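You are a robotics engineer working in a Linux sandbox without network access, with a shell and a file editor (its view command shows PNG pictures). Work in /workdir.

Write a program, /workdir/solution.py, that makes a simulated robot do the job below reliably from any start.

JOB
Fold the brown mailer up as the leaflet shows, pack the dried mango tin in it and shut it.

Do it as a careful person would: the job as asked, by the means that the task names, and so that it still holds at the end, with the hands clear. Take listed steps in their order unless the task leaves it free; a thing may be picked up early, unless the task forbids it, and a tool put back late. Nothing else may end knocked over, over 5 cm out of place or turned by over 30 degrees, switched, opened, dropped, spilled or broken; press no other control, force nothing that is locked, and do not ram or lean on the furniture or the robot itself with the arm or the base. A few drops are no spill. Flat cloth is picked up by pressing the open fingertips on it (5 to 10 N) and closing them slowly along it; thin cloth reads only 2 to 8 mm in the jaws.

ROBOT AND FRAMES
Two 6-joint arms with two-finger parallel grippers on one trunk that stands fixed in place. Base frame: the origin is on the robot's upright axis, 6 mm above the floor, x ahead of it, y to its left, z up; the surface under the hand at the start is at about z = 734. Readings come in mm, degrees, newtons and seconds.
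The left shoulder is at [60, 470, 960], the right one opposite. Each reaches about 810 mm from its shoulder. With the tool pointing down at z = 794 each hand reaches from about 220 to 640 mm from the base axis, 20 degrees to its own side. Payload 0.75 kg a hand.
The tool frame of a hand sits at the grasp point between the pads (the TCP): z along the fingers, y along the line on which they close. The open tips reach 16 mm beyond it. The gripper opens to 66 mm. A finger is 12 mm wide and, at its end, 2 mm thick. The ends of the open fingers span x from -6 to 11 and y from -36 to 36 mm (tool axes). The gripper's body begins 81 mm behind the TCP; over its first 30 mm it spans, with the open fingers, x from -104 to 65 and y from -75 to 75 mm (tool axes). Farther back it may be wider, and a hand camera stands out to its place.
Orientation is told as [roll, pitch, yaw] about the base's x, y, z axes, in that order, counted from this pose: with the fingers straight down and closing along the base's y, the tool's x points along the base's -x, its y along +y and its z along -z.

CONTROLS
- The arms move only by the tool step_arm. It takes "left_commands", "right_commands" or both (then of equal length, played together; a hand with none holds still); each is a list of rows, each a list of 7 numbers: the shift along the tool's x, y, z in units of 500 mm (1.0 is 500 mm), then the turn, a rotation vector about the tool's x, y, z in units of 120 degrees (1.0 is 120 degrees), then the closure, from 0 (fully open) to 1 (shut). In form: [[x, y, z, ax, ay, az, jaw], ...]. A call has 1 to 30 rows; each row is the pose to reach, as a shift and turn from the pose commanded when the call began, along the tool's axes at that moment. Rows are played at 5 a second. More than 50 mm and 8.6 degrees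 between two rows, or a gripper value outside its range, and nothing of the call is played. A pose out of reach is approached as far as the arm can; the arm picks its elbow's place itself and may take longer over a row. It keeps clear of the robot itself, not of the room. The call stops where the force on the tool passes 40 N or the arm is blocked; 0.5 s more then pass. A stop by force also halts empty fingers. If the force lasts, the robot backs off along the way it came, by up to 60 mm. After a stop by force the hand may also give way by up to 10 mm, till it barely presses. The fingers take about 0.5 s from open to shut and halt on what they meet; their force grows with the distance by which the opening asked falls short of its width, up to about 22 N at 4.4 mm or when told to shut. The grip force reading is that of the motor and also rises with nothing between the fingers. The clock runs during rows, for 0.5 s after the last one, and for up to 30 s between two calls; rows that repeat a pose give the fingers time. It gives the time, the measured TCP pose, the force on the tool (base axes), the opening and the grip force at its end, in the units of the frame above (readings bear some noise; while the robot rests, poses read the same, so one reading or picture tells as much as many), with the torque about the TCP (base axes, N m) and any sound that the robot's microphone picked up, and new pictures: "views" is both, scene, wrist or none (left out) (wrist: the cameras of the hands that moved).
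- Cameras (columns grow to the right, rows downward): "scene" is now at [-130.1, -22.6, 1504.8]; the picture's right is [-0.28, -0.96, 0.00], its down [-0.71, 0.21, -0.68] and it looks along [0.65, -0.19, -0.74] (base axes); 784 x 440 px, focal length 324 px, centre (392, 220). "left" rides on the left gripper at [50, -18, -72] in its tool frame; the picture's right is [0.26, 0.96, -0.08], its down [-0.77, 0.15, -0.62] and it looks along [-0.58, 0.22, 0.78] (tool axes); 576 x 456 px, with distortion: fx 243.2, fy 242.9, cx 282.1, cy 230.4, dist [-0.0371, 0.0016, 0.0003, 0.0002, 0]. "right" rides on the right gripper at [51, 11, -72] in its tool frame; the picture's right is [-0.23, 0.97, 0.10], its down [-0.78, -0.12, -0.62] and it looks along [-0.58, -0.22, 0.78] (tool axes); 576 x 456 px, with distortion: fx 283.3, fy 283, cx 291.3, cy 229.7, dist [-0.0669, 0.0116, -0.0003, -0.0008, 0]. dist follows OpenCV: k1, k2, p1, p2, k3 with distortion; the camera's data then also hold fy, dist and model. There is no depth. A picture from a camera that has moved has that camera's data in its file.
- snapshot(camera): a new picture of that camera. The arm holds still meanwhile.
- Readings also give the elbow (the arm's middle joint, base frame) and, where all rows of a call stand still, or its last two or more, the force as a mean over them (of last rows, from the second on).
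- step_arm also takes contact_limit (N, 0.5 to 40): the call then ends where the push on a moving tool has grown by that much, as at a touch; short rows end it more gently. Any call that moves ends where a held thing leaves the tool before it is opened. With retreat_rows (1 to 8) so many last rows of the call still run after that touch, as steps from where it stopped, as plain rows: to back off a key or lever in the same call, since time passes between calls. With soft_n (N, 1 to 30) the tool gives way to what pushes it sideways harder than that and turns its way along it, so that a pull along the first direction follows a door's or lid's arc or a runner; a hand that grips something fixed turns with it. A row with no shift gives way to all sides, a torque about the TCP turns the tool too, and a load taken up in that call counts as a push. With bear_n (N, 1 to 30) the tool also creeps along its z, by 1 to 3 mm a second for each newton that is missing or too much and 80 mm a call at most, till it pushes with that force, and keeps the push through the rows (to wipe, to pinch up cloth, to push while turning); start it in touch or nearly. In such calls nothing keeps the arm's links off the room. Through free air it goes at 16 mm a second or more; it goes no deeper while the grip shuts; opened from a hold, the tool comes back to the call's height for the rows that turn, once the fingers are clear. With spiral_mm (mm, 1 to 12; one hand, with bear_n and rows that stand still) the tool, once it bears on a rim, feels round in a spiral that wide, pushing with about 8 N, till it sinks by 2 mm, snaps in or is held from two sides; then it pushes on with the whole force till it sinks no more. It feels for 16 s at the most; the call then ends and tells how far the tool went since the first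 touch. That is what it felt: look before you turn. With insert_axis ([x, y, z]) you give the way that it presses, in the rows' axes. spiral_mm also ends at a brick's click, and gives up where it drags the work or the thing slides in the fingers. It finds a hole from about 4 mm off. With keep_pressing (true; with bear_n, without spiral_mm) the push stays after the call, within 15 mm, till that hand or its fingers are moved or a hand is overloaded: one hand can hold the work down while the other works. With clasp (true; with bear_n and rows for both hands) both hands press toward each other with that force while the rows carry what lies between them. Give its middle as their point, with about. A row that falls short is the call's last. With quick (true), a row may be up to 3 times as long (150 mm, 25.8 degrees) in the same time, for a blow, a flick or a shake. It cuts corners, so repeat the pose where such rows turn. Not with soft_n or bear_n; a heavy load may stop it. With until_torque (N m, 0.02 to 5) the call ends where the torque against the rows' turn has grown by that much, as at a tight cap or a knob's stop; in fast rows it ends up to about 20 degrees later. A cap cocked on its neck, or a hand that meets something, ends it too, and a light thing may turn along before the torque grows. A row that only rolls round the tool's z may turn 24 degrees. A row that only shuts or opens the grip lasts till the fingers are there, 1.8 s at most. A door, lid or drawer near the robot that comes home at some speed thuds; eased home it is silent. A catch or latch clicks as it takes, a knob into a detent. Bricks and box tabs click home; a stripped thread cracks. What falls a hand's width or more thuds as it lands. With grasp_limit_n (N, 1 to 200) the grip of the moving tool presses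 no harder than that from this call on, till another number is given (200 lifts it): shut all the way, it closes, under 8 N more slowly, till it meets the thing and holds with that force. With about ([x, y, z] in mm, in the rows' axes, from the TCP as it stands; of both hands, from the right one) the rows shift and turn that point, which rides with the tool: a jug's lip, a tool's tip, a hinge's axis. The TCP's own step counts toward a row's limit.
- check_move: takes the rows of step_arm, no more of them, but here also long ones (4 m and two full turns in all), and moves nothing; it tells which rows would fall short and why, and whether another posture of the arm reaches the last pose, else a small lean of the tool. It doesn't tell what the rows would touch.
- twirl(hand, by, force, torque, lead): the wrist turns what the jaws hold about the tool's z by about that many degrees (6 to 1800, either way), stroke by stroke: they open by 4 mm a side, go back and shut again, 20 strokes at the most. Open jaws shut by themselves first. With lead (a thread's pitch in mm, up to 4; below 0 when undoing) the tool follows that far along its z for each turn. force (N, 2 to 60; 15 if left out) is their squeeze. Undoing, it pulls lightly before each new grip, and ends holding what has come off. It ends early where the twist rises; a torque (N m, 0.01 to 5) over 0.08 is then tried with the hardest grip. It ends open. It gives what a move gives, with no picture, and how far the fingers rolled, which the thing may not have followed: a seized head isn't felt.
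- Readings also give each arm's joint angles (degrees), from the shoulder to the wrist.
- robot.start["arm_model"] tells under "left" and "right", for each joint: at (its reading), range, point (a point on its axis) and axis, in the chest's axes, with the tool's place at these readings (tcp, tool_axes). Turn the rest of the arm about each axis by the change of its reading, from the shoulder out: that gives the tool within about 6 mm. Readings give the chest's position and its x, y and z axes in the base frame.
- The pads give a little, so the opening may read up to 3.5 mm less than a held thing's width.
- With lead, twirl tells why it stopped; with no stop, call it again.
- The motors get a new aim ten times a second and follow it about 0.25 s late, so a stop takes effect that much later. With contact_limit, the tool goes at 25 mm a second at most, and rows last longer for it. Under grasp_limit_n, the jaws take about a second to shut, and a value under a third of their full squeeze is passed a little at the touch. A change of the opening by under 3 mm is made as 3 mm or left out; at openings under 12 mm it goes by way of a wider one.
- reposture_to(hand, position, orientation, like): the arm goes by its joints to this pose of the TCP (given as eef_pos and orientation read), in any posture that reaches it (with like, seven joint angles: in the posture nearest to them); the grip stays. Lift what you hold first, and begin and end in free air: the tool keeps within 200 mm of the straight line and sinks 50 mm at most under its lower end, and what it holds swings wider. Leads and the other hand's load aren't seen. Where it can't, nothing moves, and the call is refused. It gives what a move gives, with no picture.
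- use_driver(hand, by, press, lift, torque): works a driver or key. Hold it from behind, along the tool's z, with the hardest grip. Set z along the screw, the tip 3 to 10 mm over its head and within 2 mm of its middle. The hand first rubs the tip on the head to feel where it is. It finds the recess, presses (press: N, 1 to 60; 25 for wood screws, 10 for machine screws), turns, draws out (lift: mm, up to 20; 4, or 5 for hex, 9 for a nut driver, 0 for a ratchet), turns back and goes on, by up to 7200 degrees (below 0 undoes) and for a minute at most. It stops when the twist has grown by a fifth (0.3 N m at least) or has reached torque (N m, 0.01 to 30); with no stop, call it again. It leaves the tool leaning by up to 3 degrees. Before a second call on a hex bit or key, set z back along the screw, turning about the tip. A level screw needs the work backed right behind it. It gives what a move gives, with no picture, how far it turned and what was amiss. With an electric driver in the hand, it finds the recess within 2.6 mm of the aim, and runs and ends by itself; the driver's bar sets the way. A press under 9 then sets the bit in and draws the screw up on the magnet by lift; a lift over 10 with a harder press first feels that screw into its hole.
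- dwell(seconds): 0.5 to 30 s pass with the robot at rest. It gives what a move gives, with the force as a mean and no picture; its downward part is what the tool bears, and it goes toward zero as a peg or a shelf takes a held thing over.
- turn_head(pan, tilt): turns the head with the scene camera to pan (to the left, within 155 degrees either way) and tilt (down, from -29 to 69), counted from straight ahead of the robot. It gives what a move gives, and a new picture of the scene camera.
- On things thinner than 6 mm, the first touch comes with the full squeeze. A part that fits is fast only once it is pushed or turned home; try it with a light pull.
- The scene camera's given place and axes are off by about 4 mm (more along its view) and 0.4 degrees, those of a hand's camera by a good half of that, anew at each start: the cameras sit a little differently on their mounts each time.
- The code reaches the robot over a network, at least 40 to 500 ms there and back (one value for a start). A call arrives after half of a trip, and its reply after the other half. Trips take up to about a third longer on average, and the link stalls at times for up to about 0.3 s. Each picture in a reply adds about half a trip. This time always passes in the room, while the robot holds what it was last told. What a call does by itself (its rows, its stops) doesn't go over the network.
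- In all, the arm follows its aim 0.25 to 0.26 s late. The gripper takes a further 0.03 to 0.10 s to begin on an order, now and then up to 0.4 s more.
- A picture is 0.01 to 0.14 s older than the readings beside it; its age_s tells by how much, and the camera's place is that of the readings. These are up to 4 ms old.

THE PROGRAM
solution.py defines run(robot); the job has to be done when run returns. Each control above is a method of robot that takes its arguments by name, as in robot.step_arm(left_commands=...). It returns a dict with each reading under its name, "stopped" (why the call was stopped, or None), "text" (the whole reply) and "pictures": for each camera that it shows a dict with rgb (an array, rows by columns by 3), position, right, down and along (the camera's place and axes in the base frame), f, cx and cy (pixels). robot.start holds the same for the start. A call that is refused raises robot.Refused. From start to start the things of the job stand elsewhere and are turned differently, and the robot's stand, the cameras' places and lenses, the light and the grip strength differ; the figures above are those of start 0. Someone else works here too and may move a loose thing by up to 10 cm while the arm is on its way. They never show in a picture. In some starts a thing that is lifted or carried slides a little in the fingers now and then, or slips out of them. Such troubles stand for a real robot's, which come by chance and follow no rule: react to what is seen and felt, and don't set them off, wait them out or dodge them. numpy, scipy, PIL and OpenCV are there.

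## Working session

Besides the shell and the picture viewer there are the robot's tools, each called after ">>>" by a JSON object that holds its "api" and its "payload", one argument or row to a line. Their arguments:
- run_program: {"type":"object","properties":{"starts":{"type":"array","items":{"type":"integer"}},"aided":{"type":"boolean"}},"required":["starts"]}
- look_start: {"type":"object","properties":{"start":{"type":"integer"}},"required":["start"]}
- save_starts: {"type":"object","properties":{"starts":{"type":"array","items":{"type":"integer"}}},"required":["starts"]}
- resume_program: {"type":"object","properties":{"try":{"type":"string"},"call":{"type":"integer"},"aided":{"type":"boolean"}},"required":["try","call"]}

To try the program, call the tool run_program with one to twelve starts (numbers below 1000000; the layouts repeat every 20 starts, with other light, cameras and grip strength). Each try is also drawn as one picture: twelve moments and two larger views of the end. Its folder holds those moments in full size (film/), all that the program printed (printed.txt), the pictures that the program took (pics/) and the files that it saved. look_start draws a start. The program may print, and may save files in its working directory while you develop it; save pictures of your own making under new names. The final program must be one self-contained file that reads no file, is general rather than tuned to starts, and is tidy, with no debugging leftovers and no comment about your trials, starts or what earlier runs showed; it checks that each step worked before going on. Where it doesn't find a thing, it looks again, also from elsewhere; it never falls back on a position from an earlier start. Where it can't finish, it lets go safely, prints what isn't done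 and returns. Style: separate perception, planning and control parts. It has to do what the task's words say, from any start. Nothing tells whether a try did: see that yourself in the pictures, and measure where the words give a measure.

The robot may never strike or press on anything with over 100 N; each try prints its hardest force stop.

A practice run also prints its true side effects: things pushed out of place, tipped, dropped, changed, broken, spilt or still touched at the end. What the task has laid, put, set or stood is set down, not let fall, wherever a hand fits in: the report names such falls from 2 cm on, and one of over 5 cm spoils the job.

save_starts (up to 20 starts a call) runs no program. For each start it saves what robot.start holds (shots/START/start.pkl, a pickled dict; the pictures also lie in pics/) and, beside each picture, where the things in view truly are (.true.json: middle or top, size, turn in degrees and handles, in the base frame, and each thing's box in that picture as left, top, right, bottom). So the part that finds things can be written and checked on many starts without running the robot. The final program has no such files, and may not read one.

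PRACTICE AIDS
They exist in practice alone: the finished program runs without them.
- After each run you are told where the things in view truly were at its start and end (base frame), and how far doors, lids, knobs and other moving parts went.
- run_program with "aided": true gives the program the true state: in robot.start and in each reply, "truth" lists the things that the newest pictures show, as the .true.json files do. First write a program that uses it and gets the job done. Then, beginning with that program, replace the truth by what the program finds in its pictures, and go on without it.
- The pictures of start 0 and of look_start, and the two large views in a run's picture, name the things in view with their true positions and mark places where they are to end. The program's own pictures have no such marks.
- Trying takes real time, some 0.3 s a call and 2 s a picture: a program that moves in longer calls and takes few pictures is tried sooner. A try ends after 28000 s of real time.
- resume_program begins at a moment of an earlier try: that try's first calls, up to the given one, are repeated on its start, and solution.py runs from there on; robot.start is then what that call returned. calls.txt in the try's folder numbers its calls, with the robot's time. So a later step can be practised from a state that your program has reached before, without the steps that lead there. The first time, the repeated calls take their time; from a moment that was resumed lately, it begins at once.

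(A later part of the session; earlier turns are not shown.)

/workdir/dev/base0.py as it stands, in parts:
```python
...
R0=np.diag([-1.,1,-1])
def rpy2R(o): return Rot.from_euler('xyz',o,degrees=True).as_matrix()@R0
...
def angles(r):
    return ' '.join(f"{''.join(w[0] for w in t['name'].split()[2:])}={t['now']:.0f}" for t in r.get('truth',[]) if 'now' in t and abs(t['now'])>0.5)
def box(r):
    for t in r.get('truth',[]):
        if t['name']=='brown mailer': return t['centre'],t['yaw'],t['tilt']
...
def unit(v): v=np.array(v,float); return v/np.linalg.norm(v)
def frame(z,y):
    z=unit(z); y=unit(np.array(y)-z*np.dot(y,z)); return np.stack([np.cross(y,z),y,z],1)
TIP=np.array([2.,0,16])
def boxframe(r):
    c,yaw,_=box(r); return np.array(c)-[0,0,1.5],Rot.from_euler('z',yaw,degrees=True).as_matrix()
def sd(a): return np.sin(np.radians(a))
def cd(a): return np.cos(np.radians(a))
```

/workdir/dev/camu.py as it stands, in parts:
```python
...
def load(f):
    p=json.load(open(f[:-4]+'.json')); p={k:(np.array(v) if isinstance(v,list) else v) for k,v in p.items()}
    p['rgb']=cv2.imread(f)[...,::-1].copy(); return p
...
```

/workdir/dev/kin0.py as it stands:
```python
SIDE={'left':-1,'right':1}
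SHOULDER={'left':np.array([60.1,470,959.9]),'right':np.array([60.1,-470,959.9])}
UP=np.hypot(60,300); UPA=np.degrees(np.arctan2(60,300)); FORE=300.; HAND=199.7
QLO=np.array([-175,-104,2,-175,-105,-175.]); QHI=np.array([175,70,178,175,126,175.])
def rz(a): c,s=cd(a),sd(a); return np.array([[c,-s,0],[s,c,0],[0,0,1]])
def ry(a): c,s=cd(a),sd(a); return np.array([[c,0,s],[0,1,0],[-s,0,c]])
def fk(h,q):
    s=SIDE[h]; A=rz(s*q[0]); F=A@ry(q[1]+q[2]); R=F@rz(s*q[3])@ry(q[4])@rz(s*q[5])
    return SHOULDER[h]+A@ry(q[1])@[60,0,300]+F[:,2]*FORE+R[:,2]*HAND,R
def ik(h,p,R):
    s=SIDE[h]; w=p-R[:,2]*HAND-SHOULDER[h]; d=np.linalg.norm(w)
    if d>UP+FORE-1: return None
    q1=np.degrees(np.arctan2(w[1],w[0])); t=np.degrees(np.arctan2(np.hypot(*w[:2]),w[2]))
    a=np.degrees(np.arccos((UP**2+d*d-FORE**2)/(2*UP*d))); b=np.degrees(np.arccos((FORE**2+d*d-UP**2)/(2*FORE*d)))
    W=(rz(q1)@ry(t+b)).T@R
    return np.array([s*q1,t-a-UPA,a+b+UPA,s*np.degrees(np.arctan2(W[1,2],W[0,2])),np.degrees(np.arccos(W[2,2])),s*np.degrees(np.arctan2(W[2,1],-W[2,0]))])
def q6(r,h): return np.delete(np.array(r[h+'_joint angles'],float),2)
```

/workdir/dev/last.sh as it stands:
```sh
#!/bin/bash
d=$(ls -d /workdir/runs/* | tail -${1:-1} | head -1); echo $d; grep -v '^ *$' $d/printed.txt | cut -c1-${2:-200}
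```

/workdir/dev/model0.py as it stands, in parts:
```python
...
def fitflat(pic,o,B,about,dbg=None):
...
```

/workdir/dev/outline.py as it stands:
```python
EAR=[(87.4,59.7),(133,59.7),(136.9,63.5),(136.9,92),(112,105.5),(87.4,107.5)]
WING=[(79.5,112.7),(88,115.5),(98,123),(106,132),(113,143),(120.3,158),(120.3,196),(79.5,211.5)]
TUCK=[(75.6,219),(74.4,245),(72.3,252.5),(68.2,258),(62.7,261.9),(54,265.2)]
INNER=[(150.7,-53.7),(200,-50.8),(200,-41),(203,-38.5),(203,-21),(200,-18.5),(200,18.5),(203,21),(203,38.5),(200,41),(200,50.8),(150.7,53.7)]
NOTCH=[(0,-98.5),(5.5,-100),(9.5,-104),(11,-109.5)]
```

```bash
cd /workdir/dev; cat >> kin0.py <<'E'
def chain(h,q):
    s=SIDE[h]; A=rz(s*q[0]); U=A@ry(q[1]); F=A@ry(q[1]+q[2]); G=F@rz(s*q[3]); R=G@ry(q[4])@rz(s*q[5])
    S=SHOULDER[h]; E=S+U@[60,0,300]; W=E+F[:,2]*FORE; P=W+R[:,2]*HAND
    ax=np.array([[0,0,s],A[:,1],A[:,1],s*F[:,2],G[:,1],s*R[:,2]]); pt=np.array([S,S,E,W,W,W])
    J=np.vstack([np.cross(ax,P-pt).T*np.pi/180,ax.T])
    return dict(A=A,U=U,F=F,G=G,R=R,S=S,E=E,W=W,P=P,ax=ax,pt=pt,J=J)
E
cat > t6.py <<'E'
exec(open('base0.py').read()); exec(open('kin0.py').read())
np.set_printoptions(precision=2,suppress=True,linewidth=200,sign=' ',floatmode='fixed')
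F=pickle.load(open('fits.pkl','rb'))
prev={};D=[]
for f in F:
    h=f['h'];r=f['r'];p=np.array(r[h+'_eef_pos']);R=rpy2R(r[h+'_orientation']);x=f['x']
    q=ik(h,p,R); qc=ik(h,*f['cmd'][h]); first=(f['s'],h) not in prev
    d=q-prev.get((f['s'],h),q); prev[f['s'],h]=q
    if first or f['i']['n']<90: continue
    c=chain(h,q); J=c['J']; Z=np.zeros((3,3)); tr=lambda M:np.vstack([M,0*M])
    g=np.array([0,0,-1.]); m=[(c['S']/2+c['E']/2,.8,2),(c['E']*.4+c['W']*.6,.7,3),(c['W']+c['R']@[-10,0,80],.8,6)]
    tau=np.array([sum(w*9.8*np.dot(np.cross(P-c['pt'][j],g),c['ax'][j])/1e3 for P,w,n in m if j<n) for j in range(6)])
    tm=(J.T@np.r_[np.array(r[h+'_wrist_force'])/1e3*180/np.pi,r[h+'_torque']])
    feats=dict(off=(J,2),base=(tr(np.eye(3)),5),tilt=(np.vstack([np.cross(np.eye(3)[:2],p-c['S']).T*np.pi/180,np.eye(3)[:,:2]]),.5),
      len=(tr(np.c_[unit(c['E']-c['S']),c['F'][:,2]]),5),tool=(tr(R),3),toolr=(np.vstack([Z,R]),2),
      back=(J*np.clip(d/1.,-1,1),.5),grav=(J*tau,2),gsign=(J*np.tanh(tau/.05),1),frc=(J*tm,1),lag=(J*(q-qc),1),sin=(np.c_[J*sd(q),J*cd(q)],1),gain=(J*q/57,1),wrot=(np.vstack([Z,np.eye(3)]),2))
    C=np.linalg.inv(f['i']['A'])*2+np.diag([.3,.3,.3,.1,.1,.1])**2
    D.append((f['s'],h,x,np.linalg.cholesky(np.linalg.inv(C)).T,feats))
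def fit(per,shared,show=False):
    keys=sorted({d[:2] for d in D}); cols={};n=0;sig=[]
    for k in [(kk,nm) for kk in keys for nm in per]+[(None,nm) for nm in shared]:
        M,s=D[0][4][k[1]]; cols[k]=slice(n,n+M.shape[1]); n+=M.shape[1]; sig+=[s]*M.shape[1]
    X=np.zeros((len(D),6,n))
    for i,d in enumerate(D):
        for nm in per: X[i][:,cols[d[:2],nm]]=d[4][nm][0]
        for nm in shared: X[i][:,cols[None,nm]]=d[4][nm][0]
    Y=np.array([d[2] for d in D]);W=np.array([d[3] for d in D]); WX=W@X;WY=(W@Y[...,None])[...,0]
    H=np.einsum('ika,ikb->ab',WX,WX)+np.diag(np.array(sig,float)**-2); g=np.einsum('ika,ik->a',WX,WY); t=np.linalg.solve(H,g)
    loo=np.array([Y[i]-X[i]@np.linalg.solve(H-WX[i].T@WX[i],g-WX[i].T@WY[i]) for i in range(len(D))])
    print(per,shared,'loo',np.sqrt((loo**2).mean(0)))
    if show:
        for k in keys+[None]: print('  ',k,*[t[s] for kk,s in cols.items() if kk[0]==k])
fit(['off','tool'],[])
fit(['off','tool'],['back','grav'])
fit(['off','tool','base'],['back','grav'])
fit(['off','tool','len'],['back','grav'])
fit(['off','tool','gain'],['back','grav'])
fit(['off','tool','sin'],['back','grav'])
fit(['off','tool','toolr'],['back','grav'])
fit(['off','tool','toolr','base'],['back','grav'])
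fit(['off','tool','toolr','base','tilt','len'],['back','grav','gsign'])
fit(['off','tool','toolr','base','tilt','len','sin'],['back','grav','gsign'])
fit(['off','tool','toolr','base','tilt','len','sin','back','grav','wrot'],['back','grav','gsign','frc','lag'])
fit(['off','tool','base','len'],['back','grav','gsign','frc','lag'],1)
E
python3 t6.py
```

```text
['off', 'tool'] [] loo [ 2.05  3.17  1.62  0.52  0.45  0.31]
['off', 'tool'] ['back', 'grav'] loo [ 2.03  3.02  1.64  0.51  0.43  0.31]
['off', 'tool', 'base'] ['back', 'grav'] loo [ 1.70  2.72  1.55  0.50  0.39  0.31]
['off', 'tool', 'len'] ['back', 'grav'] loo [ 1.82  2.71  1.65  0.52  0.41  0.31]
['off', 'tool', 'gain'] ['back', 'grav'] loo [ 1.75  2.41  1.58  0.52  0.41  0.34]
['off', 'tool', 'sin'] ['back', 'grav'] loo [ 1.70  2.32  1.57  0.53  0.40  0.36]
['off', 'tool', 'toolr'] ['back', 'grav'] loo [ 2.05  3.01  1.65  0.52  0.44  0.31]
['off', 'tool', 'toolr', 'base'] ['back', 'grav'] loo [ 1.69  2.75  1.51  0.48  0.37  0.30]
['off', 'tool', 'toolr', 'base', 'tilt', 'len'] ['back', 'grav', 'gsign'] loo [ 1.41  2.09  1.43  0.46  0.35  0.28]
['off', 'tool', 'toolr', 'base', 'tilt', 'len', 'sin'] ['back', 'grav', 'gsign'] loo [ 1.40  2.09  1.34  0.48  0.35  0.28]
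['off', 'tool', 'toolr', 'base', 'tilt', 'len', 'sin', 'back', 'grav', 'wrot'] ['back', 'grav', 'gsign', 'frc', 'lag'] loo [ 1.42  2.12  1.35  0.49  0.39  0.32]
['off', 'tool', 'base', 'len'] ['back', 'grav', 'gsign', 'frc', 'lag'] loo [ 1.44  2.17  1.57  0.49  0.39  0.28]
   (4, 'left') [ 0.35  1.06 -0.94  0.17 -2.06  0.85] [-4.55  5.30  4.31] [-1.12 -1.78  2.45] [-3.87 -3.67]
   (4, 'right') [ 0.38 -0.85  0.84 -1.85 -0.82  0.13] [ 0.15 -1.45  1.85] [ 4.74 11.76 -4.70] [-5.53 -5.89]
   (19, 'left') [-0.57 -0.22  0.22  1.62 -2.36 -4.96] [ 1.57  3.06 -3.57] [ -0.06 -11.99  -2.26] [-8.63 -7.95]
   (19, 'right') [ 0.43  0.03  0.13 -0.85  0.33 -1.24] [-2.30 -0.78 -1.60] [ 4.24  4.19  0.27] [ 0.89 -2.16]
   (22, 'left') [-0.66  0.17  0.33  1.71  0.39 -2.96] [ 0.15 -0.15 -5.84] [10.33 -5.38  0.54] [-5.71 -6.02]
   (22, 'right') [ 0.12  0.66 -0.17 -1.39 -2.09  1.49] [ 1.32  0.79 -4.38] [-3.28 11.73  0.48] [-3.05 -4.77]
   None [-0.01  0.03  0.03 -0.04 -0.01 -0.01] [ 0.00 -0.01 -0.06  0.04  0.09 -0.65] [ 0.00  0.21  0.10  0.04 -0.02  0.09] [-0.00  0.00 -0.04 -0.03  0.07 -0.77] [ 0.06  0.01  0.06 -0.13  0.11 -0.03]
```

```bash
cd /workdir/dev; cat > t7.py <<'E'
exec(open('base0.py').read()); exec(open('kin0.py').read())
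from scipy.optimize import least_squares
np.set_printoptions(precision=2,suppress=True,linewidth=200,sign=' ',floatmode='fixed')
F=pickle.load(open('fits.pkl','rb'))
print('fit sd',np.median([f['i']['sd'] for f in F],0))
S0={s:pickle.load(open(f'../runs/007_start{s}/log.pkl','rb'))[0]['r'] for s in (4,19,22)}
for mode in (0,1):
    X=[];Y=[];Dd=[];prev={}
    for f in F:
        h=f['h'];r=f['r'];p=np.array(r[h+'_eef_pos']);R=rpy2R(r[h+'_orientation'])
        pc,Rc=f['cmd'][h]
        if mode:
            p0=np.array(S0[f['s']][h+'_eef_pos']);E=R0@rpy2R(S0[f['s']][h+'_orientation']).T; pc=p0+E@(pc-p0);Rc=E@Rc
        q=ik(h,p,R); qc=ik(h,pc,Rc); c=chain(h,q); d=q-prev.get((f['s'],h),q); prev[f['s'],h]=q
        X.append(c['J'].T@np.r_[np.array(r[h+'_wrist_force'])/1e3*180/np.pi,r[h+'_torque']]);Y.append(q-qc);Dd.append(d)
    X=np.array(X);Y=np.array(Y);Dd=np.array(Dd)
    for j in range(6):
        k=np.polyfit(X[:,j],Y[:,j],1); P=Dd[:,j]>3;M=Dd[:,j]<-3
        print(mode,j,k,'res %.2f'%np.std(Y[:,j]-np.polyval(k,X[:,j])),'lag+',np.r_[Y[P,j].mean(),Y[P,j].std()],'lag-',np.r_[Y[M,j].mean(),Y[M,j].std()],'tau',np.r_[X[P,j].mean(),X[P,j].std(),X[M,j].mean(),X[M,j].std()])
E
python3 t7.py
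```

```text
fit sd [ 0.33  0.39  0.40  0.11  0.11  0.07]
0 0 [-0.03 -0.02] res 0.14 lag+ [-0.04  0.12] lag- [-0.01  0.15] tau [-0.11  0.50  0.23  0.51]
0 1 [-0.21  0.51] res 0.72 lag+ [-0.21  0.28] lag- [ 1.13  0.32] tau [ 0.73  0.65  0.42  0.53]
0 2 [ 0.12 -0.26] res 0.37 lag+ [-0.45  0.28] lag- [ 0.01  0.47] tau [-1.57  1.14  2.30  0.72]
0 3 [ 0.31 -0.11] res 0.37 lag+ [-0.20  0.44] lag- [-0.01  0.29] tau [-0.03  0.13  0.03  0.14]
0 4 [-0.00  0.22] res 0.32 lag+ [ 0.08  0.31] lag- [ 0.34  0.28] tau [ 1.38  1.08 -0.54  1.44]
0 5 [ 0.67  0.08] res 0.41 lag+ [-0.16  0.35] lag- [ 0.33  0.35] tau [-0.00  0.04  0.01  0.04]
1 0 [-0.01 -0.00] res 0.16 lag+ [-0.03  0.16] lag- [ 0.02  0.15] tau [-0.11  0.50  0.23  0.51]
1 1 [-0.09  0.56] res 0.71 lag+ [-0.05  0.35] lag- [ 1.17  0.41] tau [ 0.73  0.65  0.42  0.53]
1 2 [ 0.11 -0.39] res 0.53 lag+ [-0.55  0.41] lag- [-0.17  0.68] tau [-1.57  1.14  2.30  0.72]
1 3 [ 0.22 -0.12] res 0.71 lag+ [-0.46  0.84] lag- [ 0.22  0.46] tau [-0.03  0.13  0.03  0.14]
1 4 [-0.01  1.07] res 0.44 lag+ [ 0.91  0.36] lag- [ 1.19  0.45] tau [ 1.38  1.08 -0.54  1.44]
1 5 [-4.00 -0.03] res 0.78 lag+ [-0.30  0.86] lag- [ 0.27  0.68] tau [-0.00  0.04  0.01  0.04]
```

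```bash
cd /workdir/dev; cat > ctl0.py <<'E'
KP=np.radians([50,200,227,78,37,10.4])*1000   # N mm per degree
BIAS=np.array([0,-.46,.22,0,-.2,0]); BAND=np.array([.08,.6,.3,.12,.12,.25])
class Ctl:
    def __init__(s,robot):
        s.r=robot; s.last=robot.start; s.log=[]
        s.cmd={h:s.pose(h) for h in SIDE}
        s.des={h:(*s.pose(h),float(np.clip(1-s.last[h+'_width']/66,0,1)),np.zeros(3)) for h in SIDE}
        s.q={h:q6(s.last,h) for h in SIDE}; s.dirn={h:np.zeros(6) for h in SIDE}
    def pose(s,h): return np.array(s.last[h+'_eef_pos'],float),rpy2R(s.last[h+'_orientation'])
    def solve(s,h,p,R):
        q=ik(h,p,R); a=q*[1,1,1,1,-1,1]-[0,0,0,180*np.sign(q[3]),0,180*np.sign(q[5])]
        return min((q,a),key=lambda v:abs(v-s.q[h]).sum())
    def go(s,step=40,astep=7,hold=0,**kw):
        tg={h:kw.pop(h) for h in SIDE if h in kw}
        tg={h:(v if isinstance(v,list) else [v]) for h,v in tg.items()}
        rows={h:[] for h in tg}
        for k in range(max(len(v) for v in tg.values())):
            n=1; w={h:v[min(k,len(v)-1)] for h,v in tg.items()}
            for h,t in w.items():
                d=s.des[h]; n=max(n,int(np.ceil(np.linalg.norm(t[0]-d[0])/step)),int(np.ceil(np.degrees(Rot.from_matrix(d[1].T@t[1]).magnitude())/astep)),int(np.ceil(np.linalg.norm(t[3]-d[3])/3)))
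            for h,t in w.items():
                d=s.des[h]; rv=Rot.from_matrix(d[1].T@t[1]).as_rotvec()
                for f in np.arange(1,n+1)/n:
                    q=s.solve(h,d[0]+(t[0]-d[0])*f,d[1]@Rot.from_rotvec(rv*f).as_matrix()); c=chain(h,q)
                    s.dirn[h]=np.clip(s.dirn[h]+(q-s.q[h])/.06,-1,1); s.q[h]=q
                    F=d[3]+(t[3]-d[3])*f
                    rows[h].append((*fk(h,q+BIAS+BAND*s.dirn[h]+np.cross(c['ax'],c['P']+c['R']@TIP-c['pt'])@F/KP),d[2]+(t[2]-d[2])*f))
                s.des[h]=t
        for h in rows: rows[h]+=[rows[h][-1]]*hold; n=len(rows[h])
        for a in range(0,n,30):
            args={}
            for h in rows:
                p0,Ra=s.cmd[h]; part=rows[h][a:a+30]
                args[h+'_commands']=[[*map(float,Ra.T@(p-p0)/500),*map(float,np.degrees(Rot.from_matrix(Ra.T@R).as_rotvec())/120),float(np.clip(j,0,1))] for p,R,j in part]
                s.cmd[h]=part[-1][:2]
            k=dict(kw)
            if a+30<n: k.pop('views',None)
            s.last=s.r.step_arm(**args,**k)
            if s.last['stopped']: print('STOP',s.last['stopped']); break
        for h in rows: s.log.append(dict(h=h,des=s.des[h],cmd=s.cmd[h],q=s.q[h],dirn=s.dirn[h],r={k:v for k,v in s.last.items() if k!='pictures'}))
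        return s.last
E
cat > mk.sh <<'E'
#!/bin/bash
cd /workdir/dev; (cat base0.py kin0.py ctl0.py; sed -n '/^def proj/,/return np.stack/p' camu.py; sed -e "/outline.py/{r outline.py" -e 'd}' model0.py; cat) > ../solution.py; python3 -c "exec(open('../solution.py').read())"
E
chmod +x mk.sh; ./mk.sh <<'E'
def run(robot):
    b=Ctl(robot); o,B=boxframe(robot.start); err={h:np.zeros(6) for h in SIDE}
    def T(h,p,R,j=1,F=(0,0,0)):
        R=B@R; return (o+B@np.array(p,float)-R@TIP-err[h][:3],Rot.from_rotvec(-np.radians(err[h][3:])).as_matrix()@R,j,B@np.array(F,float))
    def tip(h):
        p,R=b.pose(h); return (B.T@(p+err[h][:3]+Rot.from_rotvec(np.radians(err[h][3:])).as_matrix()@R@TIP-o)).round(1)
    def rp(t,h): print(t,b.last['time'],tip(h),b.last[h+'_wrist_force'],box(b.last)[0],angles(b.last))
    def look(h):
        err[h],i=fitflat(b.last['pictures'][h],o,B,b.pose(h)[0]); print(h,err[h].round(1),i['n'],i['m'])
    RL=frame([0,-sd(25),-cd(25)],[1,0,0])
    RR=frame([0,sd(25),-cd(25)],[0,1,0])
    u=-35
    b.go(left=T('left',[0,35,40],RL,0),right=T('right',[u,-122,40],RR,0),views='wrist'); look('left');look('right')
    b.go(left=T('left',[0,35,3],RL),right=T('right',[u,-122,0],RR),step=8); rp('L','left'); rp('R','right')
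    b.go(left=T('left',[0,35,3],RL,1,[0,0,-14]),right=T('right',[u,-122,0],RR,1,[0,0,-3]),views='wrist'); rp('L','left'); rp('R','right'); look('right'); rp('R','right')
    b.go(right=T('right',[u,-110,0],RR,1,[0,5,-2]),step=4,views='wrist'); rp('push','right')
    def arc(a,rad,f=0): return T('right',[u,-56.5-rad*cd(a),rad*sd(a)],RR,1,[0,f*cd(a),-f*sd(a)])
    for a in (10,20,30,40,50,60):
        b.go(right=arc(a,54,5),step=3); rp('lift%d'%a,'right')
    b.go(right=[arc(60,54),arc(60,70),arc(30,75),arc(5,70)],step=10); rp('off','right')
    b.go(right=arc(7,45),step=8); rp('in','right')
    for a in (60,90,120,150):
        b.go(right=[arc(c,40) for c in range(20,a+1,10)],step=8); rp('to%d'%a,'right')
        b.go(right=[arc(c,40) for c in range(a-30,25,-30)]+[arc(15,40)],step=12); rp('back','right')
    b.last=robot.dwell(seconds=10); rp('dw','right')
    pickle.dump(b.log,open('log.pkl','wb'))
    print(' '*2500)
E
```

```text
(no output)
```

>>> {"api": "run_program", "payload": {
  "starts": [5],
  "aided": true
}}

```text
start 5: the program ran to its end; ended at 57 s after 21 calls; force stops 0; side effects: mailer is still touched; picture: runs/008_start5/film.png
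truly, at the start (base frame, mm): brown mailer middle [377.0, 143.0, 748.0], turned -20.0 degrees; dried mango tin middle [458.0, -100.0, 763.0], turned -47.0 degrees; brown mailer inside top [378.0, 147.0, 749.0], turned -20.0 degrees; brown mailer lid middle [432.0, 298.0, 748.0], turned to -0.0 degrees (shut 90.0, open 0.0); brown mailer tuck flap middle [458.0, 371.0, 748.0], turned to -0.0 degrees (shut 90.0, open 0.0); brown mailer left lid wing middle [340.0, 332.0, 748.0], turned to 0.0 degrees (shut 90.0, open 0.0); brown mailer back wall middle [405.0, 221.0, 748.0], turned to -0.0 degrees (shut 90.0, open 0.0); brown mailer right lid wing middle [526.0, 266.0, 748.0], turned to 0.0 degrees (shut 90.0, open 0.0); brown mailer left back ear middle [299.0, 257.0, 748.0], turned to 0.0 degrees (shut 90.0, open 0.0); brown mailer right back ear middle [510.0, 182.0, 748.0], turned to 0.0 degrees (shut 90.0, open 0.0); brown mailer left outer wall middle [266.0, 182.0, 748.0], turned to -0.0 degrees (shut 90.0, open 0.0); brown mailer right outer wall middle [488.0, 103.0, 748.0], turned to -0.0 degrees (shut 90.0, open 0.0); brown mailer left wall top middle [238.0, 192.0, 748.0], turned to -0.0 degrees (shut 90.0, open 0.0); brown mailer front wall middle [349.0, 65.0, 748.0], turned to 0.0 degrees (shut 90.0, open 0.0); brown mailer right wall top middle [516.0, 93.0, 748.0], turned to 0.0 degrees (shut 90.0, open 0.0); brown mailer left inner wall middle [211.0, 202.0, 748.0], turned to -0.0 degrees (shut 90.0, open 0.0)
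truly, at the end (base frame, mm): brown mailer middle [382.0, 149.0, 748.0], turned -19.0 degrees; dried mango tin middle [458.0, -100.0, 763.0], turned -47.0 degrees; brown mailer inside top [383.0, 153.0, 749.0], turned -19.0 degrees; brown mailer back wall middle [409.0, 228.0, 748.0], turned to 0.0 degrees (shut 90.0, open 0.0); brown mailer front wall middle [355.0, 71.0, 748.0], turned to 0.0 degrees (shut 90.0, open 0.0); brown mailer left front ear middle [249.0, 109.0, 748.0], turned to 0.0 degrees (shut 90.0, open 0.0); brown mailer left back ear middle [303.0, 263.0, 748.0], turned to 0.0 degrees (shut 90.0, open 0.0); brown mailer right back ear middle [515.0, 190.0, 748.0], turned to 0.0 degrees (shut 90.0, open 0.0); brown mailer lid middle [436.0, 304.0, 748.0], turned to -0.0 degrees (shut 90.0, open 0.0); brown mailer left outer wall middle [271.0, 187.0, 748.0], turned to 0.0 degrees (shut 90.0, open 0.0); brown mailer right outer wall middle [493.0, 111.0, 748.0], turned to 0.0 degrees (shut 90.0, open 0.0); brown mailer right front ear middle [461.0, 35.0, 748.0], turned to 0.0 degrees (shut 90.0, open 0.0); brown mailer left wall top middle [243.0, 197.0, 748.0], turned to -0.0 degrees (shut 90.0, open 0.0); brown mailer right wall top middle [521.0, 101.0, 748.0], turned to -0.0 degrees (shut 90.0, open 0.0); brown mailer left lid wing middle [343.0, 338.0, 748.0], turned to 0.0 degrees (shut 90.0, open 0.0); brown mailer right lid wing middle [530.0, 273.0, 748.0], turned to 0.0 degrees (shut 90.0, open 0.0)
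truly, parts that move: brown mailer lid turns from 90 (shut) to 0 (open) degrees: -0 at the start, -0 to -0 on the way, -0 at the end; brown mailer tuck flap turns from 90 (shut) to 0 (open) degrees: -0 at the start, -0 to -0 on the way, -0 at the end; brown mailer left lid wing turns from 90 (shut) to 0 (open) degrees: 0 at the start, 0 to 0 on the way, 0 at the end; brown mailer back wall turns from 90 (shut) to 0 (open) degrees: -0 at the start, -0 to -0 on the way, 0 at the end; brown mailer right lid wing turns from 90 (shut) to 0 (open) degrees: 0 at the start, 0 to 0 on the way, 0 at the end; brown mailer left back ear turns from 90 (shut) to 0 (open) degrees: 0 at the start, 0 to 0 on the way, 0 at the end; brown mailer right back ear turns from 90 (shut) to 0 (open) degrees: 0 at the start, 0 to 0 on the way, 0 at the end; brown mailer left outer wall turns from 90 (shut) to 0 (open) degrees: -0 at the start, -0 to -0 on the way, 0 at the end
```

```bash
/workdir/dev/last.sh
```

```text
/workdir/runs/008_start5
left [ 2.9 -0.6 -2.4 -0.6  1.2 -0.1] 71 72
right [-0.3 -3.8  1.   1.8  2.3 -3.1] 122 127
L 6.9 [ 2.  36.7  5.4] [1.8, -1.1, 2.0] [377.0, 143.0, 748.0] 
R 6.9 [ -34.8 -122.9    3.1] [-2.1, -5.4, 3.1] [377.0, 143.0, 748.0] 
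L 8.7 [ 0.4 37.2  1.9] [-0.8, 1.0, 19.2] [377.0, 143.0, 748.0] 
R 8.7 [ -35.2 -123.7   -1.5] [-2.4, -5.6, 4.2] [377.0, 143.0, 748.0] 
right [-1.1 -3.7  2.3  1.3  2.3 -3.3] 66 66
R 8.7 [ -35.9 -124.    -0.2] [-2.4, -5.6, 4.2] [377.0, 143.0, 748.0] 
push 10.8 [ -36.  -105.5    3.9] [-3.0, -6.0, 2.7] [377.0, 143.0, 748.0] 
lift10 12.6 [ -36.2 -103.2   11.8] [0.8, -0.6, -4.2] [377.0, 143.0, 748.0] 
lift20 14.3 [ -36.2 -102.9   18. ] [-0.5, 0.0, -5.1] [377.0, 143.0, 748.0] 
lift30 16.0 [ -36.9 -101.1   24.8] [-0.5, 0.0, -4.5] [377.0, 143.0, 748.0] 
lift40 17.7 [-36.5 -97.8  30.1] [-1.3, -2.6, -2.5] [377.0, 143.0, 748.0] 
lift50 19.4 [-36.6 -92.2  38.4] [-2.8, -6.7, 0.5] [377.0, 143.0, 748.0] 
lift60 21.0 [-36.1 -85.8  40.5] [-3.1, -6.8, 2.4] [377.0, 143.0, 748.0] 
off 24.3 [ -35.1 -125.5    9.3] [0.0, 2.3, 2.1] [377.0, 143.0, 748.0] 
in 26.0 [ -34.1 -100.6    8. ] [-2.8, -6.5, 0.9] [377.0, 143.0, 748.0] 
to60 28.1 [-34.3 -77.   36.2] [-3.5, -8.2, 1.9] [377.0, 143.0, 748.0] 
back 29.5 [-34.8 -97.    8.2] [2.3, 3.0, 0.1] [377.0, 143.0, 748.0] 
to90 32.1 [-34.7 -57.5  41.5] [-3.7, -8.8, 2.0] [377.0, 143.0, 748.0] 
back 34.0 [-35.7 -95.3  10.2] [1.2, 2.4, 1.4] [377.0, 143.0, 748.0] 
to120 37.0 [-33.  -37.3  38.8] [-10.3, -23.5, 7.1] [379.0, 146.0, 748.0] 
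back 39.3 [-35.2 -95.   11.1] [-0.7, 1.2, 1.3] [379.0, 146.0, 748.0] 
to150 43.0 [-31.2 -25.5  17.9] [-9.6, -23.9, 3.9] [382.0, 149.0, 748.0] 
back 45.6 [-36.2 -95.7   9.3] [1.5, 2.1, 1.1] [382.0, 149.0, 748.0] 
dw 56.5 [-36.3 -95.7   9.3] [-0.1, 2.3, 1.6] [382.0, 149.0, 748.0] 
```

```bash
cd /workdir/dev; cat > exp0.py <<'E'
class X:
    def __init__(s,robot): s.b=Ctl(robot); s.o,s.B=boxframe(robot.start); s.err={h:np.zeros(6) for h in SIDE}
    def T(s,h,p,R,j=1,F=(0,0,0)):
        R=s.B@R; e=s.err[h]; return (s.o+s.B@np.array(p,float)-R@TIP-e[:3],Rot.from_rotvec(-np.radians(e[3:])).as_matrix()@R,j,s.B@np.array(F,float))
    def tip(s,h):
        p,R=s.b.pose(h); e=s.err[h]; return (s.B.T@(p+e[:3]+Rot.from_rotvec(np.radians(e[3:])).as_matrix()@R@TIP-s.o)).round(1)
    def rp(s,t,h): print(t,s.b.last['time'],s.tip(h),s.b.last[h+'_wrist_force'],s.b.last[h+'_width'],box(s.b.last),angles(s.b.last),*[l for l in s.b.last['text'].split('\n') if 'sound' in l or 'heard' in l])
    def look(s,h):
        s.err[h],i=fitflat(s.b.last['pictures'][h],s.o,s.B,s.b.pose(h)[0]); print(h,s.err[h].round(1),i['n'],i['m'])
E
sed -i 's/model0.py; cat)/model0.py; cat exp0.py -)/' mk.sh; ./mk.sh <<'E'
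def run(robot):
    x=X(robot); b=x.b; T=x.T; rp=x.rp
    RL=frame([0,-sd(45),-cd(45)],[1,0,0])
    u=-35
    def arc(a,rad,f=0,dn=0): return T('right',[u,-56.5-rad*cd(a),rad*sd(a)],RR,1,[0,f*cd(a),-f*sd(a)-dn])
    RR=frame([0,sd(25),-cd(25)],[0,1,0])
    b.go(left=T('left',[0,50,40],RL,0),right=T('right',[u,-122,40],RR,0),views='wrist'); x.look('left');x.look('right')
    b.go(left=[T('left',[0,50,3],RL),T('left',[0,50,3],RL,1,[0,0,-14])],step=8); rp('L','left')
    for tilt in (25,12,0):
        RR=frame([0,sd(tilt),-cd(tilt)],[0,1,0])
        b.go(right=[arc(20,70),arc(0,63),arc(0,63,0,7)],step=8); rp('down','right')
        b.go(right=[arc(0,54,0,6),arc(0,54,7,5)],step=3); rp('push','right')
        if x.tip('right')[1]<-108: break
    for a in (10,20,30,40,50,60):
        b.go(right=arc(a,54,6),step=3); rp('lift%d'%a,'right')
    b.go(right=[arc(60,54),arc(60,70),arc(30,75),arc(5,70)],step=10); rp('off','right')
    RR=frame([0,sd(40),-cd(40)],[0,1,0])
    b.go(right=[arc(3,70),arc(3,45)],step=8); rp('in','right')
    for a in (60,90,120,150):
        b.go(right=[arc(c,40) for c in range(20,a+1,10)],step=8); rp('to%d'%a,'right')
        b.go(right=[arc(c,40) for c in range(a-30,25,-30)]+[arc(15,40)],step=12); rp('back','right')
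    b.last=robot.dwell(seconds=10); rp('dw','right')
    pickle.dump(b.log,open('log.pkl','wb'))
    print(' '*2500)
E
```

```text
(no output)
```

>>> {"api": "run_program", "payload": {
  "starts": [5],
  "aided": true
}}

```text
start 5: the program ran to its end; ended at 59 s after 21 calls; force stops 0; side effects: mailer back is still touched; picture: runs/009_start5/film.png
truly, at the start (base frame, mm): brown mailer middle [377.0, 143.0, 748.0], turned -20.0 degrees; dried mango tin middle [458.0, -100.0, 763.0], turned -47.0 degrees; brown mailer inside top [378.0, 147.0, 749.0], turned -20.0 degrees; brown mailer lid middle [432.0, 298.0, 748.0], turned to -0.0 degrees (shut 90.0, open 0.0); brown mailer tuck flap middle [458.0, 371.0, 748.0], turned to -0.0 degrees (shut 90.0, open 0.0); brown mailer left lid wing middle [340.0, 332.0, 748.0], turned to 0.0 degrees (shut 90.0, open 0.0); brown mailer back wall middle [405.0, 221.0, 748.0], turned to -0.0 degrees (shut 90.0, open 0.0); brown mailer right lid wing middle [526.0, 266.0, 748.0], turned to 0.0 degrees (shut 90.0, open 0.0); brown mailer left back ear middle [299.0, 257.0, 748.0], turned to 0.0 degrees (shut 90.0, open 0.0); brown mailer right back ear middle [510.0, 182.0, 748.0], turned to 0.0 degrees (shut 90.0, open 0.0); brown mailer left outer wall middle [266.0, 182.0, 748.0], turned to -0.0 degrees (shut 90.0, open 0.0); brown mailer right outer wall middle [488.0, 103.0, 748.0], turned to -0.0 degrees (shut 90.0, open 0.0); brown mailer left wall top middle [238.0, 192.0, 748.0], turned to -0.0 degrees (shut 90.0, open 0.0); brown mailer front wall middle [349.0, 65.0, 748.0], turned to 0.0 degrees (shut 90.0, open 0.0); brown mailer right wall top middle [516.0, 93.0, 748.0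], turned to 0.0 degrees (shut 90.0, open 0.0); brown mailer left inner wall middle [211.0, 202.0, 748.0], turned to -0.0 degrees (shut 90.0, open 0.0)
truly, at the end (base frame, mm): brown mailer middle [380.0, 148.0, 748.0], turned -23.0 degrees; dried mango tin middle [458.0, -100.0, 763.0], turned -47.0 degrees; brown mailer inside top [381.0, 151.0, 750.0], turned -23.0 degrees; brown mailer back wall middle [412.0, 224.0, 748.0], turned to 0.3 degrees (shut 90.0, open 0.0); brown mailer front wall middle [348.0, 71.0, 749.0], turned to 0.6 degrees (shut 90.0, open 0.0); brown mailer left front ear middle [245.0, 115.0, 749.0], turned to -0.0 degrees (shut 90.0, open 0.0); brown mailer lid middle [443.0, 299.0, 748.0], turned to 0.1 degrees (shut 90.0, open 0.0); brown mailer right back ear middle [515.0, 180.0, 748.0], turned to 0.0 degrees (shut 90.0, open 0.0); brown mailer left back ear middle [308.0, 266.0, 748.0], turned to 0.3 degrees (shut 90.0, open 0.0); brown mailer right outer wall middle [488.0, 102.0, 748.0], turned to 0.0 degrees (shut 90.0, open 0.0); brown mailer left outer wall middle [272.0, 193.0, 748.0], turned to 0.0 degrees (shut 90.0, open 0.0); brown mailer right front ear middle [452.0, 29.0, 749.0], turned to -0.0 degrees (shut 90.0, open 0.0); brown mailer right lid wing middle [535.0, 262.0, 748.0], turned to 0.0 degrees (shut 90.0, open 0.0); brown mailer left lid wing middle [353.0, 338.0, 748.0], turned to 0.0 degrees (shut 90.0, open 0.0); brown mailer right wall top middle [516.0, 91.0, 748.0], turned to -0.0 degrees (shut 90.0, open 0.0); brown mailer left wall top middle [244.0, 204.0, 748.0], turned to -0.0 degrees (shut 90.0, open 0.0)
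truly, parts that move: brown mailer lid turns from 90 (shut) to 0 (open) degrees: -0 at the start, -0 to 0.1 on the way, 0.1 at the end; brown mailer tuck flap turns from 90 (shut) to 0 (open) degrees: -0 at the start, -0 to -0 on the way, -0 at the end; brown mailer left lid wing turns from 90 (shut) to 0 (open) degrees: 0 at the start, 0 to 0 on the way, 0 at the end; brown mailer back wall turns from 90 (shut) to 0 (open) degrees: -0 at the start, -0 to 7.6 on the way, 0.3 at the end; brown mailer right lid wing turns from 90 (shut) to 0 (open) degrees: 0 at the start, 0 to 0 on the way, 0 at the end; brown mailer left back ear turns from 90 (shut) to 0 (open) degrees: 0 at the start, 0 to 0.3 on the way, 0.3 at the end; brown mailer right back ear turns from 90 (shut) to 0 (open) degrees: 0 at the start, 0 to 0 on the way, 0 at the end; brown mailer left outer wall turns from 90 (shut) to 0 (open) degrees: -0 at the start, -0 to 1.7 on the way, 0 at the end
```

```bash
/workdir/dev/last.sh
```

```text
/workdir/runs/009_start5
left [ 2.9 -3.1 -0.2 -1.4  0.5  0.4] 92 92
right [-0.2 -3.9  1.1  1.8  2.3 -3.1] 122 128
L 7.5 [ 1.8 51.2  3.6] [-8.9, 5.9, 29.5] 0.0 ([377.0, 143.0, 748.0], -20.0, 0) 
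down 10.4 [ -35.3 -121.8   -1.6] [-2.0, -2.9, 8.7] 0.0 ([377.0, 143.0, 748.0], -20.0, 0) 
push 12.4 [ -34.7 -112.2   -1.7] [-6.1, -16.0, 9.0] 0.0 ([377.0, 143.0, 748.0], -20.0, 0) 
lift10 14.1 [ -34.8 -111.7    1.9] [-2.7, -8.5, -4.5] 0.0 ([378.0, 143.0, 749.0], -20.0, 1) bw=1
lift20 15.8 [ -34.6 -111.     8.9] [-2.4, -8.0, -5.6] 0.0 ([378.0, 143.0, 751.0], -20.0, 3) bw=4 row=1 low=1
lift30 17.5 [ -34.6 -110.8   11.5] [-2.7, -8.8, -5.2] 0.0 ([378.0, 143.0, 752.0], -20.0, 4) bw=4 fw=1 row=1 low=1
lift40 19.2 [ -34.  -109.9   17. ] [-8.0, -17.8, -0.3] 0.0 ([378.0, 144.0, 754.0], -20.0, 6) bw=6 fw=2 row=1 low=1
lift50 20.9 [ -35.5 -105.6   24. ] [-11.8, -24.1, 3.0] 0.0 ([378.0, 146.0, 755.0], -21.0, 7) bw=8 fw=5 row=1 low=2
lift60 22.5 [ -38.9 -101.2   24.6] [-13.0, -27.1, 3.1] 0.0 ([379.0, 149.0, 755.0], -23.0, 8) bw=8 fw=5 row=2 low=2
off 25.8 [ -35.2 -126.1    9.7] [-0.1, 0.5, 2.3] 0.0 ([379.0, 149.0, 748.0], -23.0, 0) fw=1
in 28.1 [ -34.1 -101.5    4.7] [-2.9, -4.6, 3.1] 0.0 ([379.0, 149.0, 748.0], -23.0, 0) fw=1
to60 30.2 [-34.2 -77.4  36. ] [-3.0, -5.1, 0.7] 0.0 ([379.0, 148.0, 748.0], -23.0, 0) fw=1
back 31.7 [-34.3 -93.9  14.1] [-0.2, 0.2, 2.4] 0.0 ([379.0, 148.0, 748.0], -23.0, 0) fw=1
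to90 34.1 [-35.5 -56.4  42.2] [-3.3, -6.8, 1.1] 0.0 ([379.0, 148.0, 748.0], -23.0, 0) fw=1
back 36.2 [-35.1 -94.6  13.5] [-0.7, -1.5, 1.6] 0.0 ([379.0, 148.0, 748.0], -23.0, 0) fw=1
to120 39.3 [-34.9 -36.5  36.3] [-3.4, -7.2, 2.1] 0.0 ([380.0, 148.0, 748.0], -23.0, 0) fw=1
back 41.6 [-34.7 -93.7  14.1] [0.7, 0.8, 2.5] 0.0 ([380.0, 148.0, 748.0], -23.0, 0) fw=1
to150 45.3 [-34.6 -22.6  20.5] [-4.6, -7.9, 2.6] 0.0 ([380.0, 148.0, 748.0], -23.0, 0) fw=1
back 48.0 [-34.6 -94.3  12.3] [1.0, -0.1, 1.4] 0.0 ([380.0, 148.0, 748.0], -23.0, 0) fw=1
dw 58.8 [-34.5 -94.4  11.9] [1.9, 0.3, 1.9] 0.0 ([380.0, 148.0, 748.0], -23.0, 0) fw=1
```

```bash
cd /workdir/dev; sed -i 's/^KP=.*/KP=np.radians([50,265,260,78,45,10.4])*1000/' ctl0.py; ./mk.sh <<'E'
def run(robot):
    x=X(robot); b=x.b; T=x.T; rp=x.rp
    RL=frame([.35,-sd(45),-cd(45)],[1,0,0])
    u=65
    def arc(a,rad,f=0,dn=0): return T('right',[u,-56.5-rad*cd(a),rad*sd(a)],RR,1,[0,f*cd(a),-f*sd(a)-dn])
    RR=frame([0,sd(25),-cd(25)],[0,1,0])
    b.go(left=T('left',[-50,-47,40],RL,0),right=T('right',[u,-122,40],RR,0),views='wrist'); x.look('left');x.look('right')
    b.go(left=[T('left',[-50,-47,3],RL),T('left',[-50,-47,3],RL,0,[0,0,0])][1:]+[T('left',[-50,-47,3],RL,0,[0,0,-16])],step=8); rp('L','left')
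    b.go(right=[arc(20,70),arc(0,63),arc(0,63,0,7)],step=8); rp('down','right')
    b.go(right=[arc(0,56,0,7),arc(0,56,3,6)],step=3); rp('push','right')
    for a in (10,20,30,40,50,60):
        b.go(right=arc(a,56,3),step=3); rp('lift%d'%a,'right')
    b.go(right=[arc(60,56),arc(60,70),arc(30,75),arc(5,70)],step=10,views='both'); rp('off','right')
    RR=frame([0,sd(40),-cd(40)],[0,1,0])
    b.go(left=[T('left',[-50,-47,3],RL,0),T('left',[-50,-40,15],RL,0),T('left',[-50,20,15],RL,0),T('left',[-50,20,3],RL,0),T('left',[-50,20,3],RL,0,[0,0,-16])],step=15); rp('L','left')
    x.o,x.B=boxframe(b.last)
    b.go(right=[arc(3,70),arc(3,45)],step=8); rp('in','right')
    for a in (60,90,120,150):
        b.go(right=[arc(c,40) for c in range(20,a+1,10)],step=8); rp('to%d'%a,'right')
        b.go(right=[arc(c,40) for c in range(a-30,25,-30)]+[arc(15,40)],step=12); rp('back','right')
    b.last=robot.dwell(seconds=10); rp('dw','right')
    pickle.dump(b.log,open('log.pkl','wb'))
    print(' '*2500)
E
```

```text
(no output)
```

>>> {"api": "run_program", "payload": {
  "starts": [5],
  "aided": true
}}

```text
start 5: the program ran to its end; ended at 62 s after 22 calls; force stops 0; side effects: mailer is still touched; picture: runs/010_start5/film.png
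truly, at the start (base frame, mm): brown mailer middle [377.0, 143.0, 748.0], turned -20.0 degrees; dried mango tin middle [458.0, -100.0, 763.0], turned -47.0 degrees; brown mailer inside top [378.0, 147.0, 749.0], turned -20.0 degrees; brown mailer lid middle [432.0, 298.0, 748.0], turned to -0.0 degrees (shut 90.0, open 0.0); brown mailer tuck flap middle [458.0, 371.0, 748.0], turned to -0.0 degrees (shut 90.0, open 0.0); brown mailer left lid wing middle [340.0, 332.0, 748.0], turned to 0.0 degrees (shut 90.0, open 0.0); brown mailer back wall middle [405.0, 221.0, 748.0], turned to -0.0 degrees (shut 90.0, open 0.0); brown mailer right lid wing middle [526.0, 266.0, 748.0], turned to 0.0 degrees (shut 90.0, open 0.0); brown mailer left back ear middle [299.0, 257.0, 748.0], turned to 0.0 degrees (shut 90.0, open 0.0); brown mailer right back ear middle [510.0, 182.0, 748.0], turned to 0.0 degrees (shut 90.0, open 0.0); brown mailer left outer wall middle [266.0, 182.0, 748.0], turned to -0.0 degrees (shut 90.0, open 0.0); brown mailer right outer wall middle [488.0, 103.0, 748.0], turned to -0.0 degrees (shut 90.0, open 0.0); brown mailer left wall top middle [238.0, 192.0, 748.0], turned to -0.0 degrees (shut 90.0, open 0.0); brown mailer front wall middle [349.0, 65.0, 748.0], turned to 0.0 degrees (shut 90.0, open 0.0); brown mailer right wall top middle [516.0, 93.0, 748.0], turned to 0.0 degrees (shut 90.0, open 0.0); brown mailer left inner wall middle [211.0, 202.0, 748.0], turned to -0.0 degrees (shut 90.0, open 0.0)
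truly, at the end (base frame, mm): brown mailer middle [376.0, 144.0, 748.0], turned -19.0 degrees; dried mango tin middle [458.0, -100.0, 763.0], turned -47.0 degrees; brown mailer inside top [378.0, 148.0, 749.0], turned -19.0 degrees; brown mailer right front ear middle [456.0, 30.0, 748.0], turned to -0.0 degrees (shut 90.0, open 0.0); brown mailer back wall middle [404.0, 223.0, 748.0], turned to -0.0 degrees (shut 90.0, open 0.0); brown mailer left outer wall middle [265.0, 182.0, 748.0], turned to 0.0 degrees (shut 90.0, open 0.0); brown mailer front wall middle [350.0, 66.0, 748.0], turned to 0.0 degrees (shut 90.0, open 0.0); brown mailer left back ear middle [297.0, 258.0, 748.0], turned to 0.0 degrees (shut 90.0, open 0.0); brown mailer left wall top middle [237.0, 192.0, 748.0], turned to -0.0 degrees (shut 90.0, open 0.0); brown mailer right outer wall middle [488.0, 106.0, 748.0], turned to -0.0 degrees (shut 90.0, open 0.0); brown mailer right wall top middle [516.0, 96.0, 748.0], turned to 0.0 degrees (shut 90.0, open 0.0); brown mailer left front ear middle [244.0, 103.0, 748.0], turned to 0.0 degrees (shut 90.0, open 0.0); brown mailer left inner wall middle [209.0, 201.0, 748.0], turned to -0.0 degrees (shut 90.0, open 0.0); brown mailer right inner wall middle [544.0, 87.0, 748.0], turned to 0.0 degrees (shut 90.0, open 0.0); brown mailer lid middle [430.0, 300.0, 748.0], turned to 0.0 degrees (shut 90.0, open 0.0); brown mailer left lid wing middle [337.0, 333.0, 748.0], turned to 0.0 degrees (shut 90.0, open 0.0)
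truly, parts that move: brown mailer lid turns from 90 (shut) to 0 (open) degrees: -0 at the start, -0 to -0 on the way, 0 at the end; brown mailer tuck flap turns from 90 (shut) to 0 (open) degrees: -0 at the start, -0 to -0 on the way, -0 at the end; brown mailer left lid wing turns from 90 (shut) to 0 (open) degrees: 0 at the start, 0 to 0 on the way, 0 at the end; brown mailer back wall turns from 90 (shut) to 0 (open) degrees: -0 at the start, -0 to -0 on the way, -0 at the end; brown mailer right lid wing turns from 90 (shut) to 0 (open) degrees: 0 at the start, 0 to 0 on the way, 0 at the end; brown mailer left back ear turns from 90 (shut) to 0 (open) degrees: 0 at the start, 0 to 0 on the way, 0 at the end; brown mailer right back ear turns from 90 (shut) to 0 (open) degrees: 0 at the start, 0 to 0 on the way, 0 at the end; brown mailer left outer wall turns from 90 (shut) to 0 (open) degrees: -0 at the start, -0 to -0 on the way, 0 at the end
```

```bash
/workdir/dev/last.sh
```

```text
/workdir/runs/010_start5
left [ 8.8 -1.   0.6 -1.   0.3 -0.1] 105 106
right [-3.3 -3.8  3.8  1.8  2.1 -3.2] 100 102
L 6.3 [-46.4 -45.3  14. ] [0.1, -0.3, 4.9] 65.9 ([377.0, 143.0, 748.0], -20.0, 0) 
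down 9.2 [  64.1 -120.6    0.6] [-3.7, -5.6, 10.4] 0.0 ([377.0, 143.0, 748.0], -20.0, 0) 
push 11.0 [  65.2 -116.7    0.9] [-10.0, -14.0, 13.5] 0.0 ([377.0, 143.0, 748.0], -20.0, 0) 
lift10 12.7 [  59.6 -108.6   10. ] [2.7, 3.1, -4.2] 0.0 ([377.0, 144.0, 748.0], -19.0, 0) 
lift20 14.4 [  60.2 -107.1   16.7] [-0.2, -0.2, -4.4] 0.0 ([377.0, 144.0, 748.0], -19.0, 0) 
lift30 16.1 [  59.4 -104.1   23.9] [0.8, 0.2, -3.9] 0.0 ([377.0, 144.0, 748.0], -19.0, 0) 
lift40 17.8 [ 60.1 -97.3  34.9] [-4.5, -6.2, 1.3] 0.0 ([377.0, 144.0, 748.0], -19.0, 0) 
lift50 19.5 [ 60.3 -91.8  41.8] [-5.4, -7.8, 1.5] 0.0 ([377.0, 144.0, 748.0], -19.0, 0) 
lift60 21.2 [ 60.7 -84.5  45.8] [-6.3, -7.8, 1.0] 0.0 ([377.0, 144.0, 748.0], -19.0, 0) 
off 24.3 [  62.7 -126.     8.3] [0.3, 1.3, 2.2] 0.0 ([377.0, 144.0, 748.0], -19.0, 0) 
L 29.1 [-41.   19.2  14.2] [-1.6, 0.7, 4.0] 66.0 ([376.0, 144.0, 748.0], -19.0, 0) 
in 31.4 [  64.2 -101.8    4.4] [-4.9, -4.2, 3.3] 0.0 ([376.0, 144.0, 748.0], -19.0, 0) 
to60 33.5 [ 64.4 -77.7  33.3] [-4.3, -4.7, 0.9] 0.0 ([376.0, 144.0, 748.0], -19.0, 0) 
back 35.0 [ 64.3 -94.1  12.3] [0.0, -0.1, 1.4] 0.0 ([376.0, 144.0, 748.0], -19.0, 0) 
to90 37.5 [ 64.4 -56.6  41. ] [-4.8, -6.1, 1.9] 0.0 ([376.0, 144.0, 748.0], -19.0, 0) 
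back 39.4 [ 64.4 -95.4  12.6] [1.3, 1.3, 1.8] 0.0 ([376.0, 144.0, 748.0], -19.0, 0) 
to120 42.5 [ 64.5 -36.8  36.4] [-5.1, -7.3, 2.2] 0.0 ([376.0, 144.0, 748.0], -19.0, 0) 
back 44.7 [ 63.3 -93.5  13.9] [1.0, 0.0, 2.2] 0.0 ([376.0, 144.0, 748.0], -19.0, 0) 
to150 48.5 [ 64.6 -22.5  21.6] [-7.4, -7.9, 1.2] 0.0 ([376.0, 144.0, 748.0], -19.0, 0) 
back 51.1 [ 63.4 -94.4  12.9] [0.3, 0.2, 2.8] 0.0 ([376.0, 144.0, 748.0], -19.0, 0) 
dw 62.0 [ 63.5 -94.5  12.6] [0.6, 0.5, 1.4] 0.0 ([376.0, 144.0, 748.0], -19.0, 0) 
```

```bash
cd /workdir/dev; ./mk.sh <<'E'
def run(robot):
    x=X(robot); b=x.b; T=x.T; rp=x.rp
    RL=frame([.35,-sd(45),-cd(45)],[1,.5,0])
    u=65
    def arc(a,rad,f=0,dn=0): return T('right',[u,-56.5-rad*cd(a),rad*sd(a)],RR,1,[0,f*cd(a),-f*sd(a)-dn])
    RR=frame([0,sd(20),-cd(20)],[0,1,0])
    b.go(left=T('left',[-50,-45,40],RL,0),right=T('right',[u,-122,40],RR,0),views='wrist'); x.look('left');x.look('right')
    b.go(left=[T('left',[-50,-45,20],RL),T('left',[-50,-45,3],RL),T('left',[-50,-45,3],RL,1,[0,0,-16])],step=8); rp('L','left')
    b.go(right=[arc(20,70),arc(0,61),arc(0,61,0,5)],step=8); rp('down','right')
    for f in (3,6,9):
        b.go(right=arc(0,55,f,5),step=3); rp('push','right')
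    for a in (10,20,30,40,50,60):
        b.go(right=arc(a,55,6),step=3); rp('lift%d'%a,'right')
    b.go(right=[arc(60,56),arc(60,70),arc(30,75),arc(5,70)],step=10,views='both'); rp('off','right')
    RR=frame([0,sd(40),-cd(40)],[0,1,0])
    b.go(left=[T('left',[-50,-45,3],RL),T('left',[-50,-40,15],RL),T('left',[-50,20,15],RL),T('left',[-50,20,3],RL),T('left',[-50,20,3],RL,1,[0,0,-16])],step=15); rp('L','left')
    x.o,x.B=boxframe(b.last)
    b.go(right=[arc(3,70),arc(3,45)],step=8); rp('in','right')
    for a in (60,90,120,150):
        b.go(right=[arc(c,40) for c in range(20,a+1,10)],step=8); rp('to%d'%a,'right')
        b.go(right=[arc(c,40) for c in range(a-30,25,-30)]+[arc(15,40)],step=12); rp('back','right')
    b.last=robot.dwell(seconds=10); rp('dw','right')
    pickle.dump(b.log,open('log.pkl','wb'))
    print(' '*2500)
E
```

```text
(no output)
```

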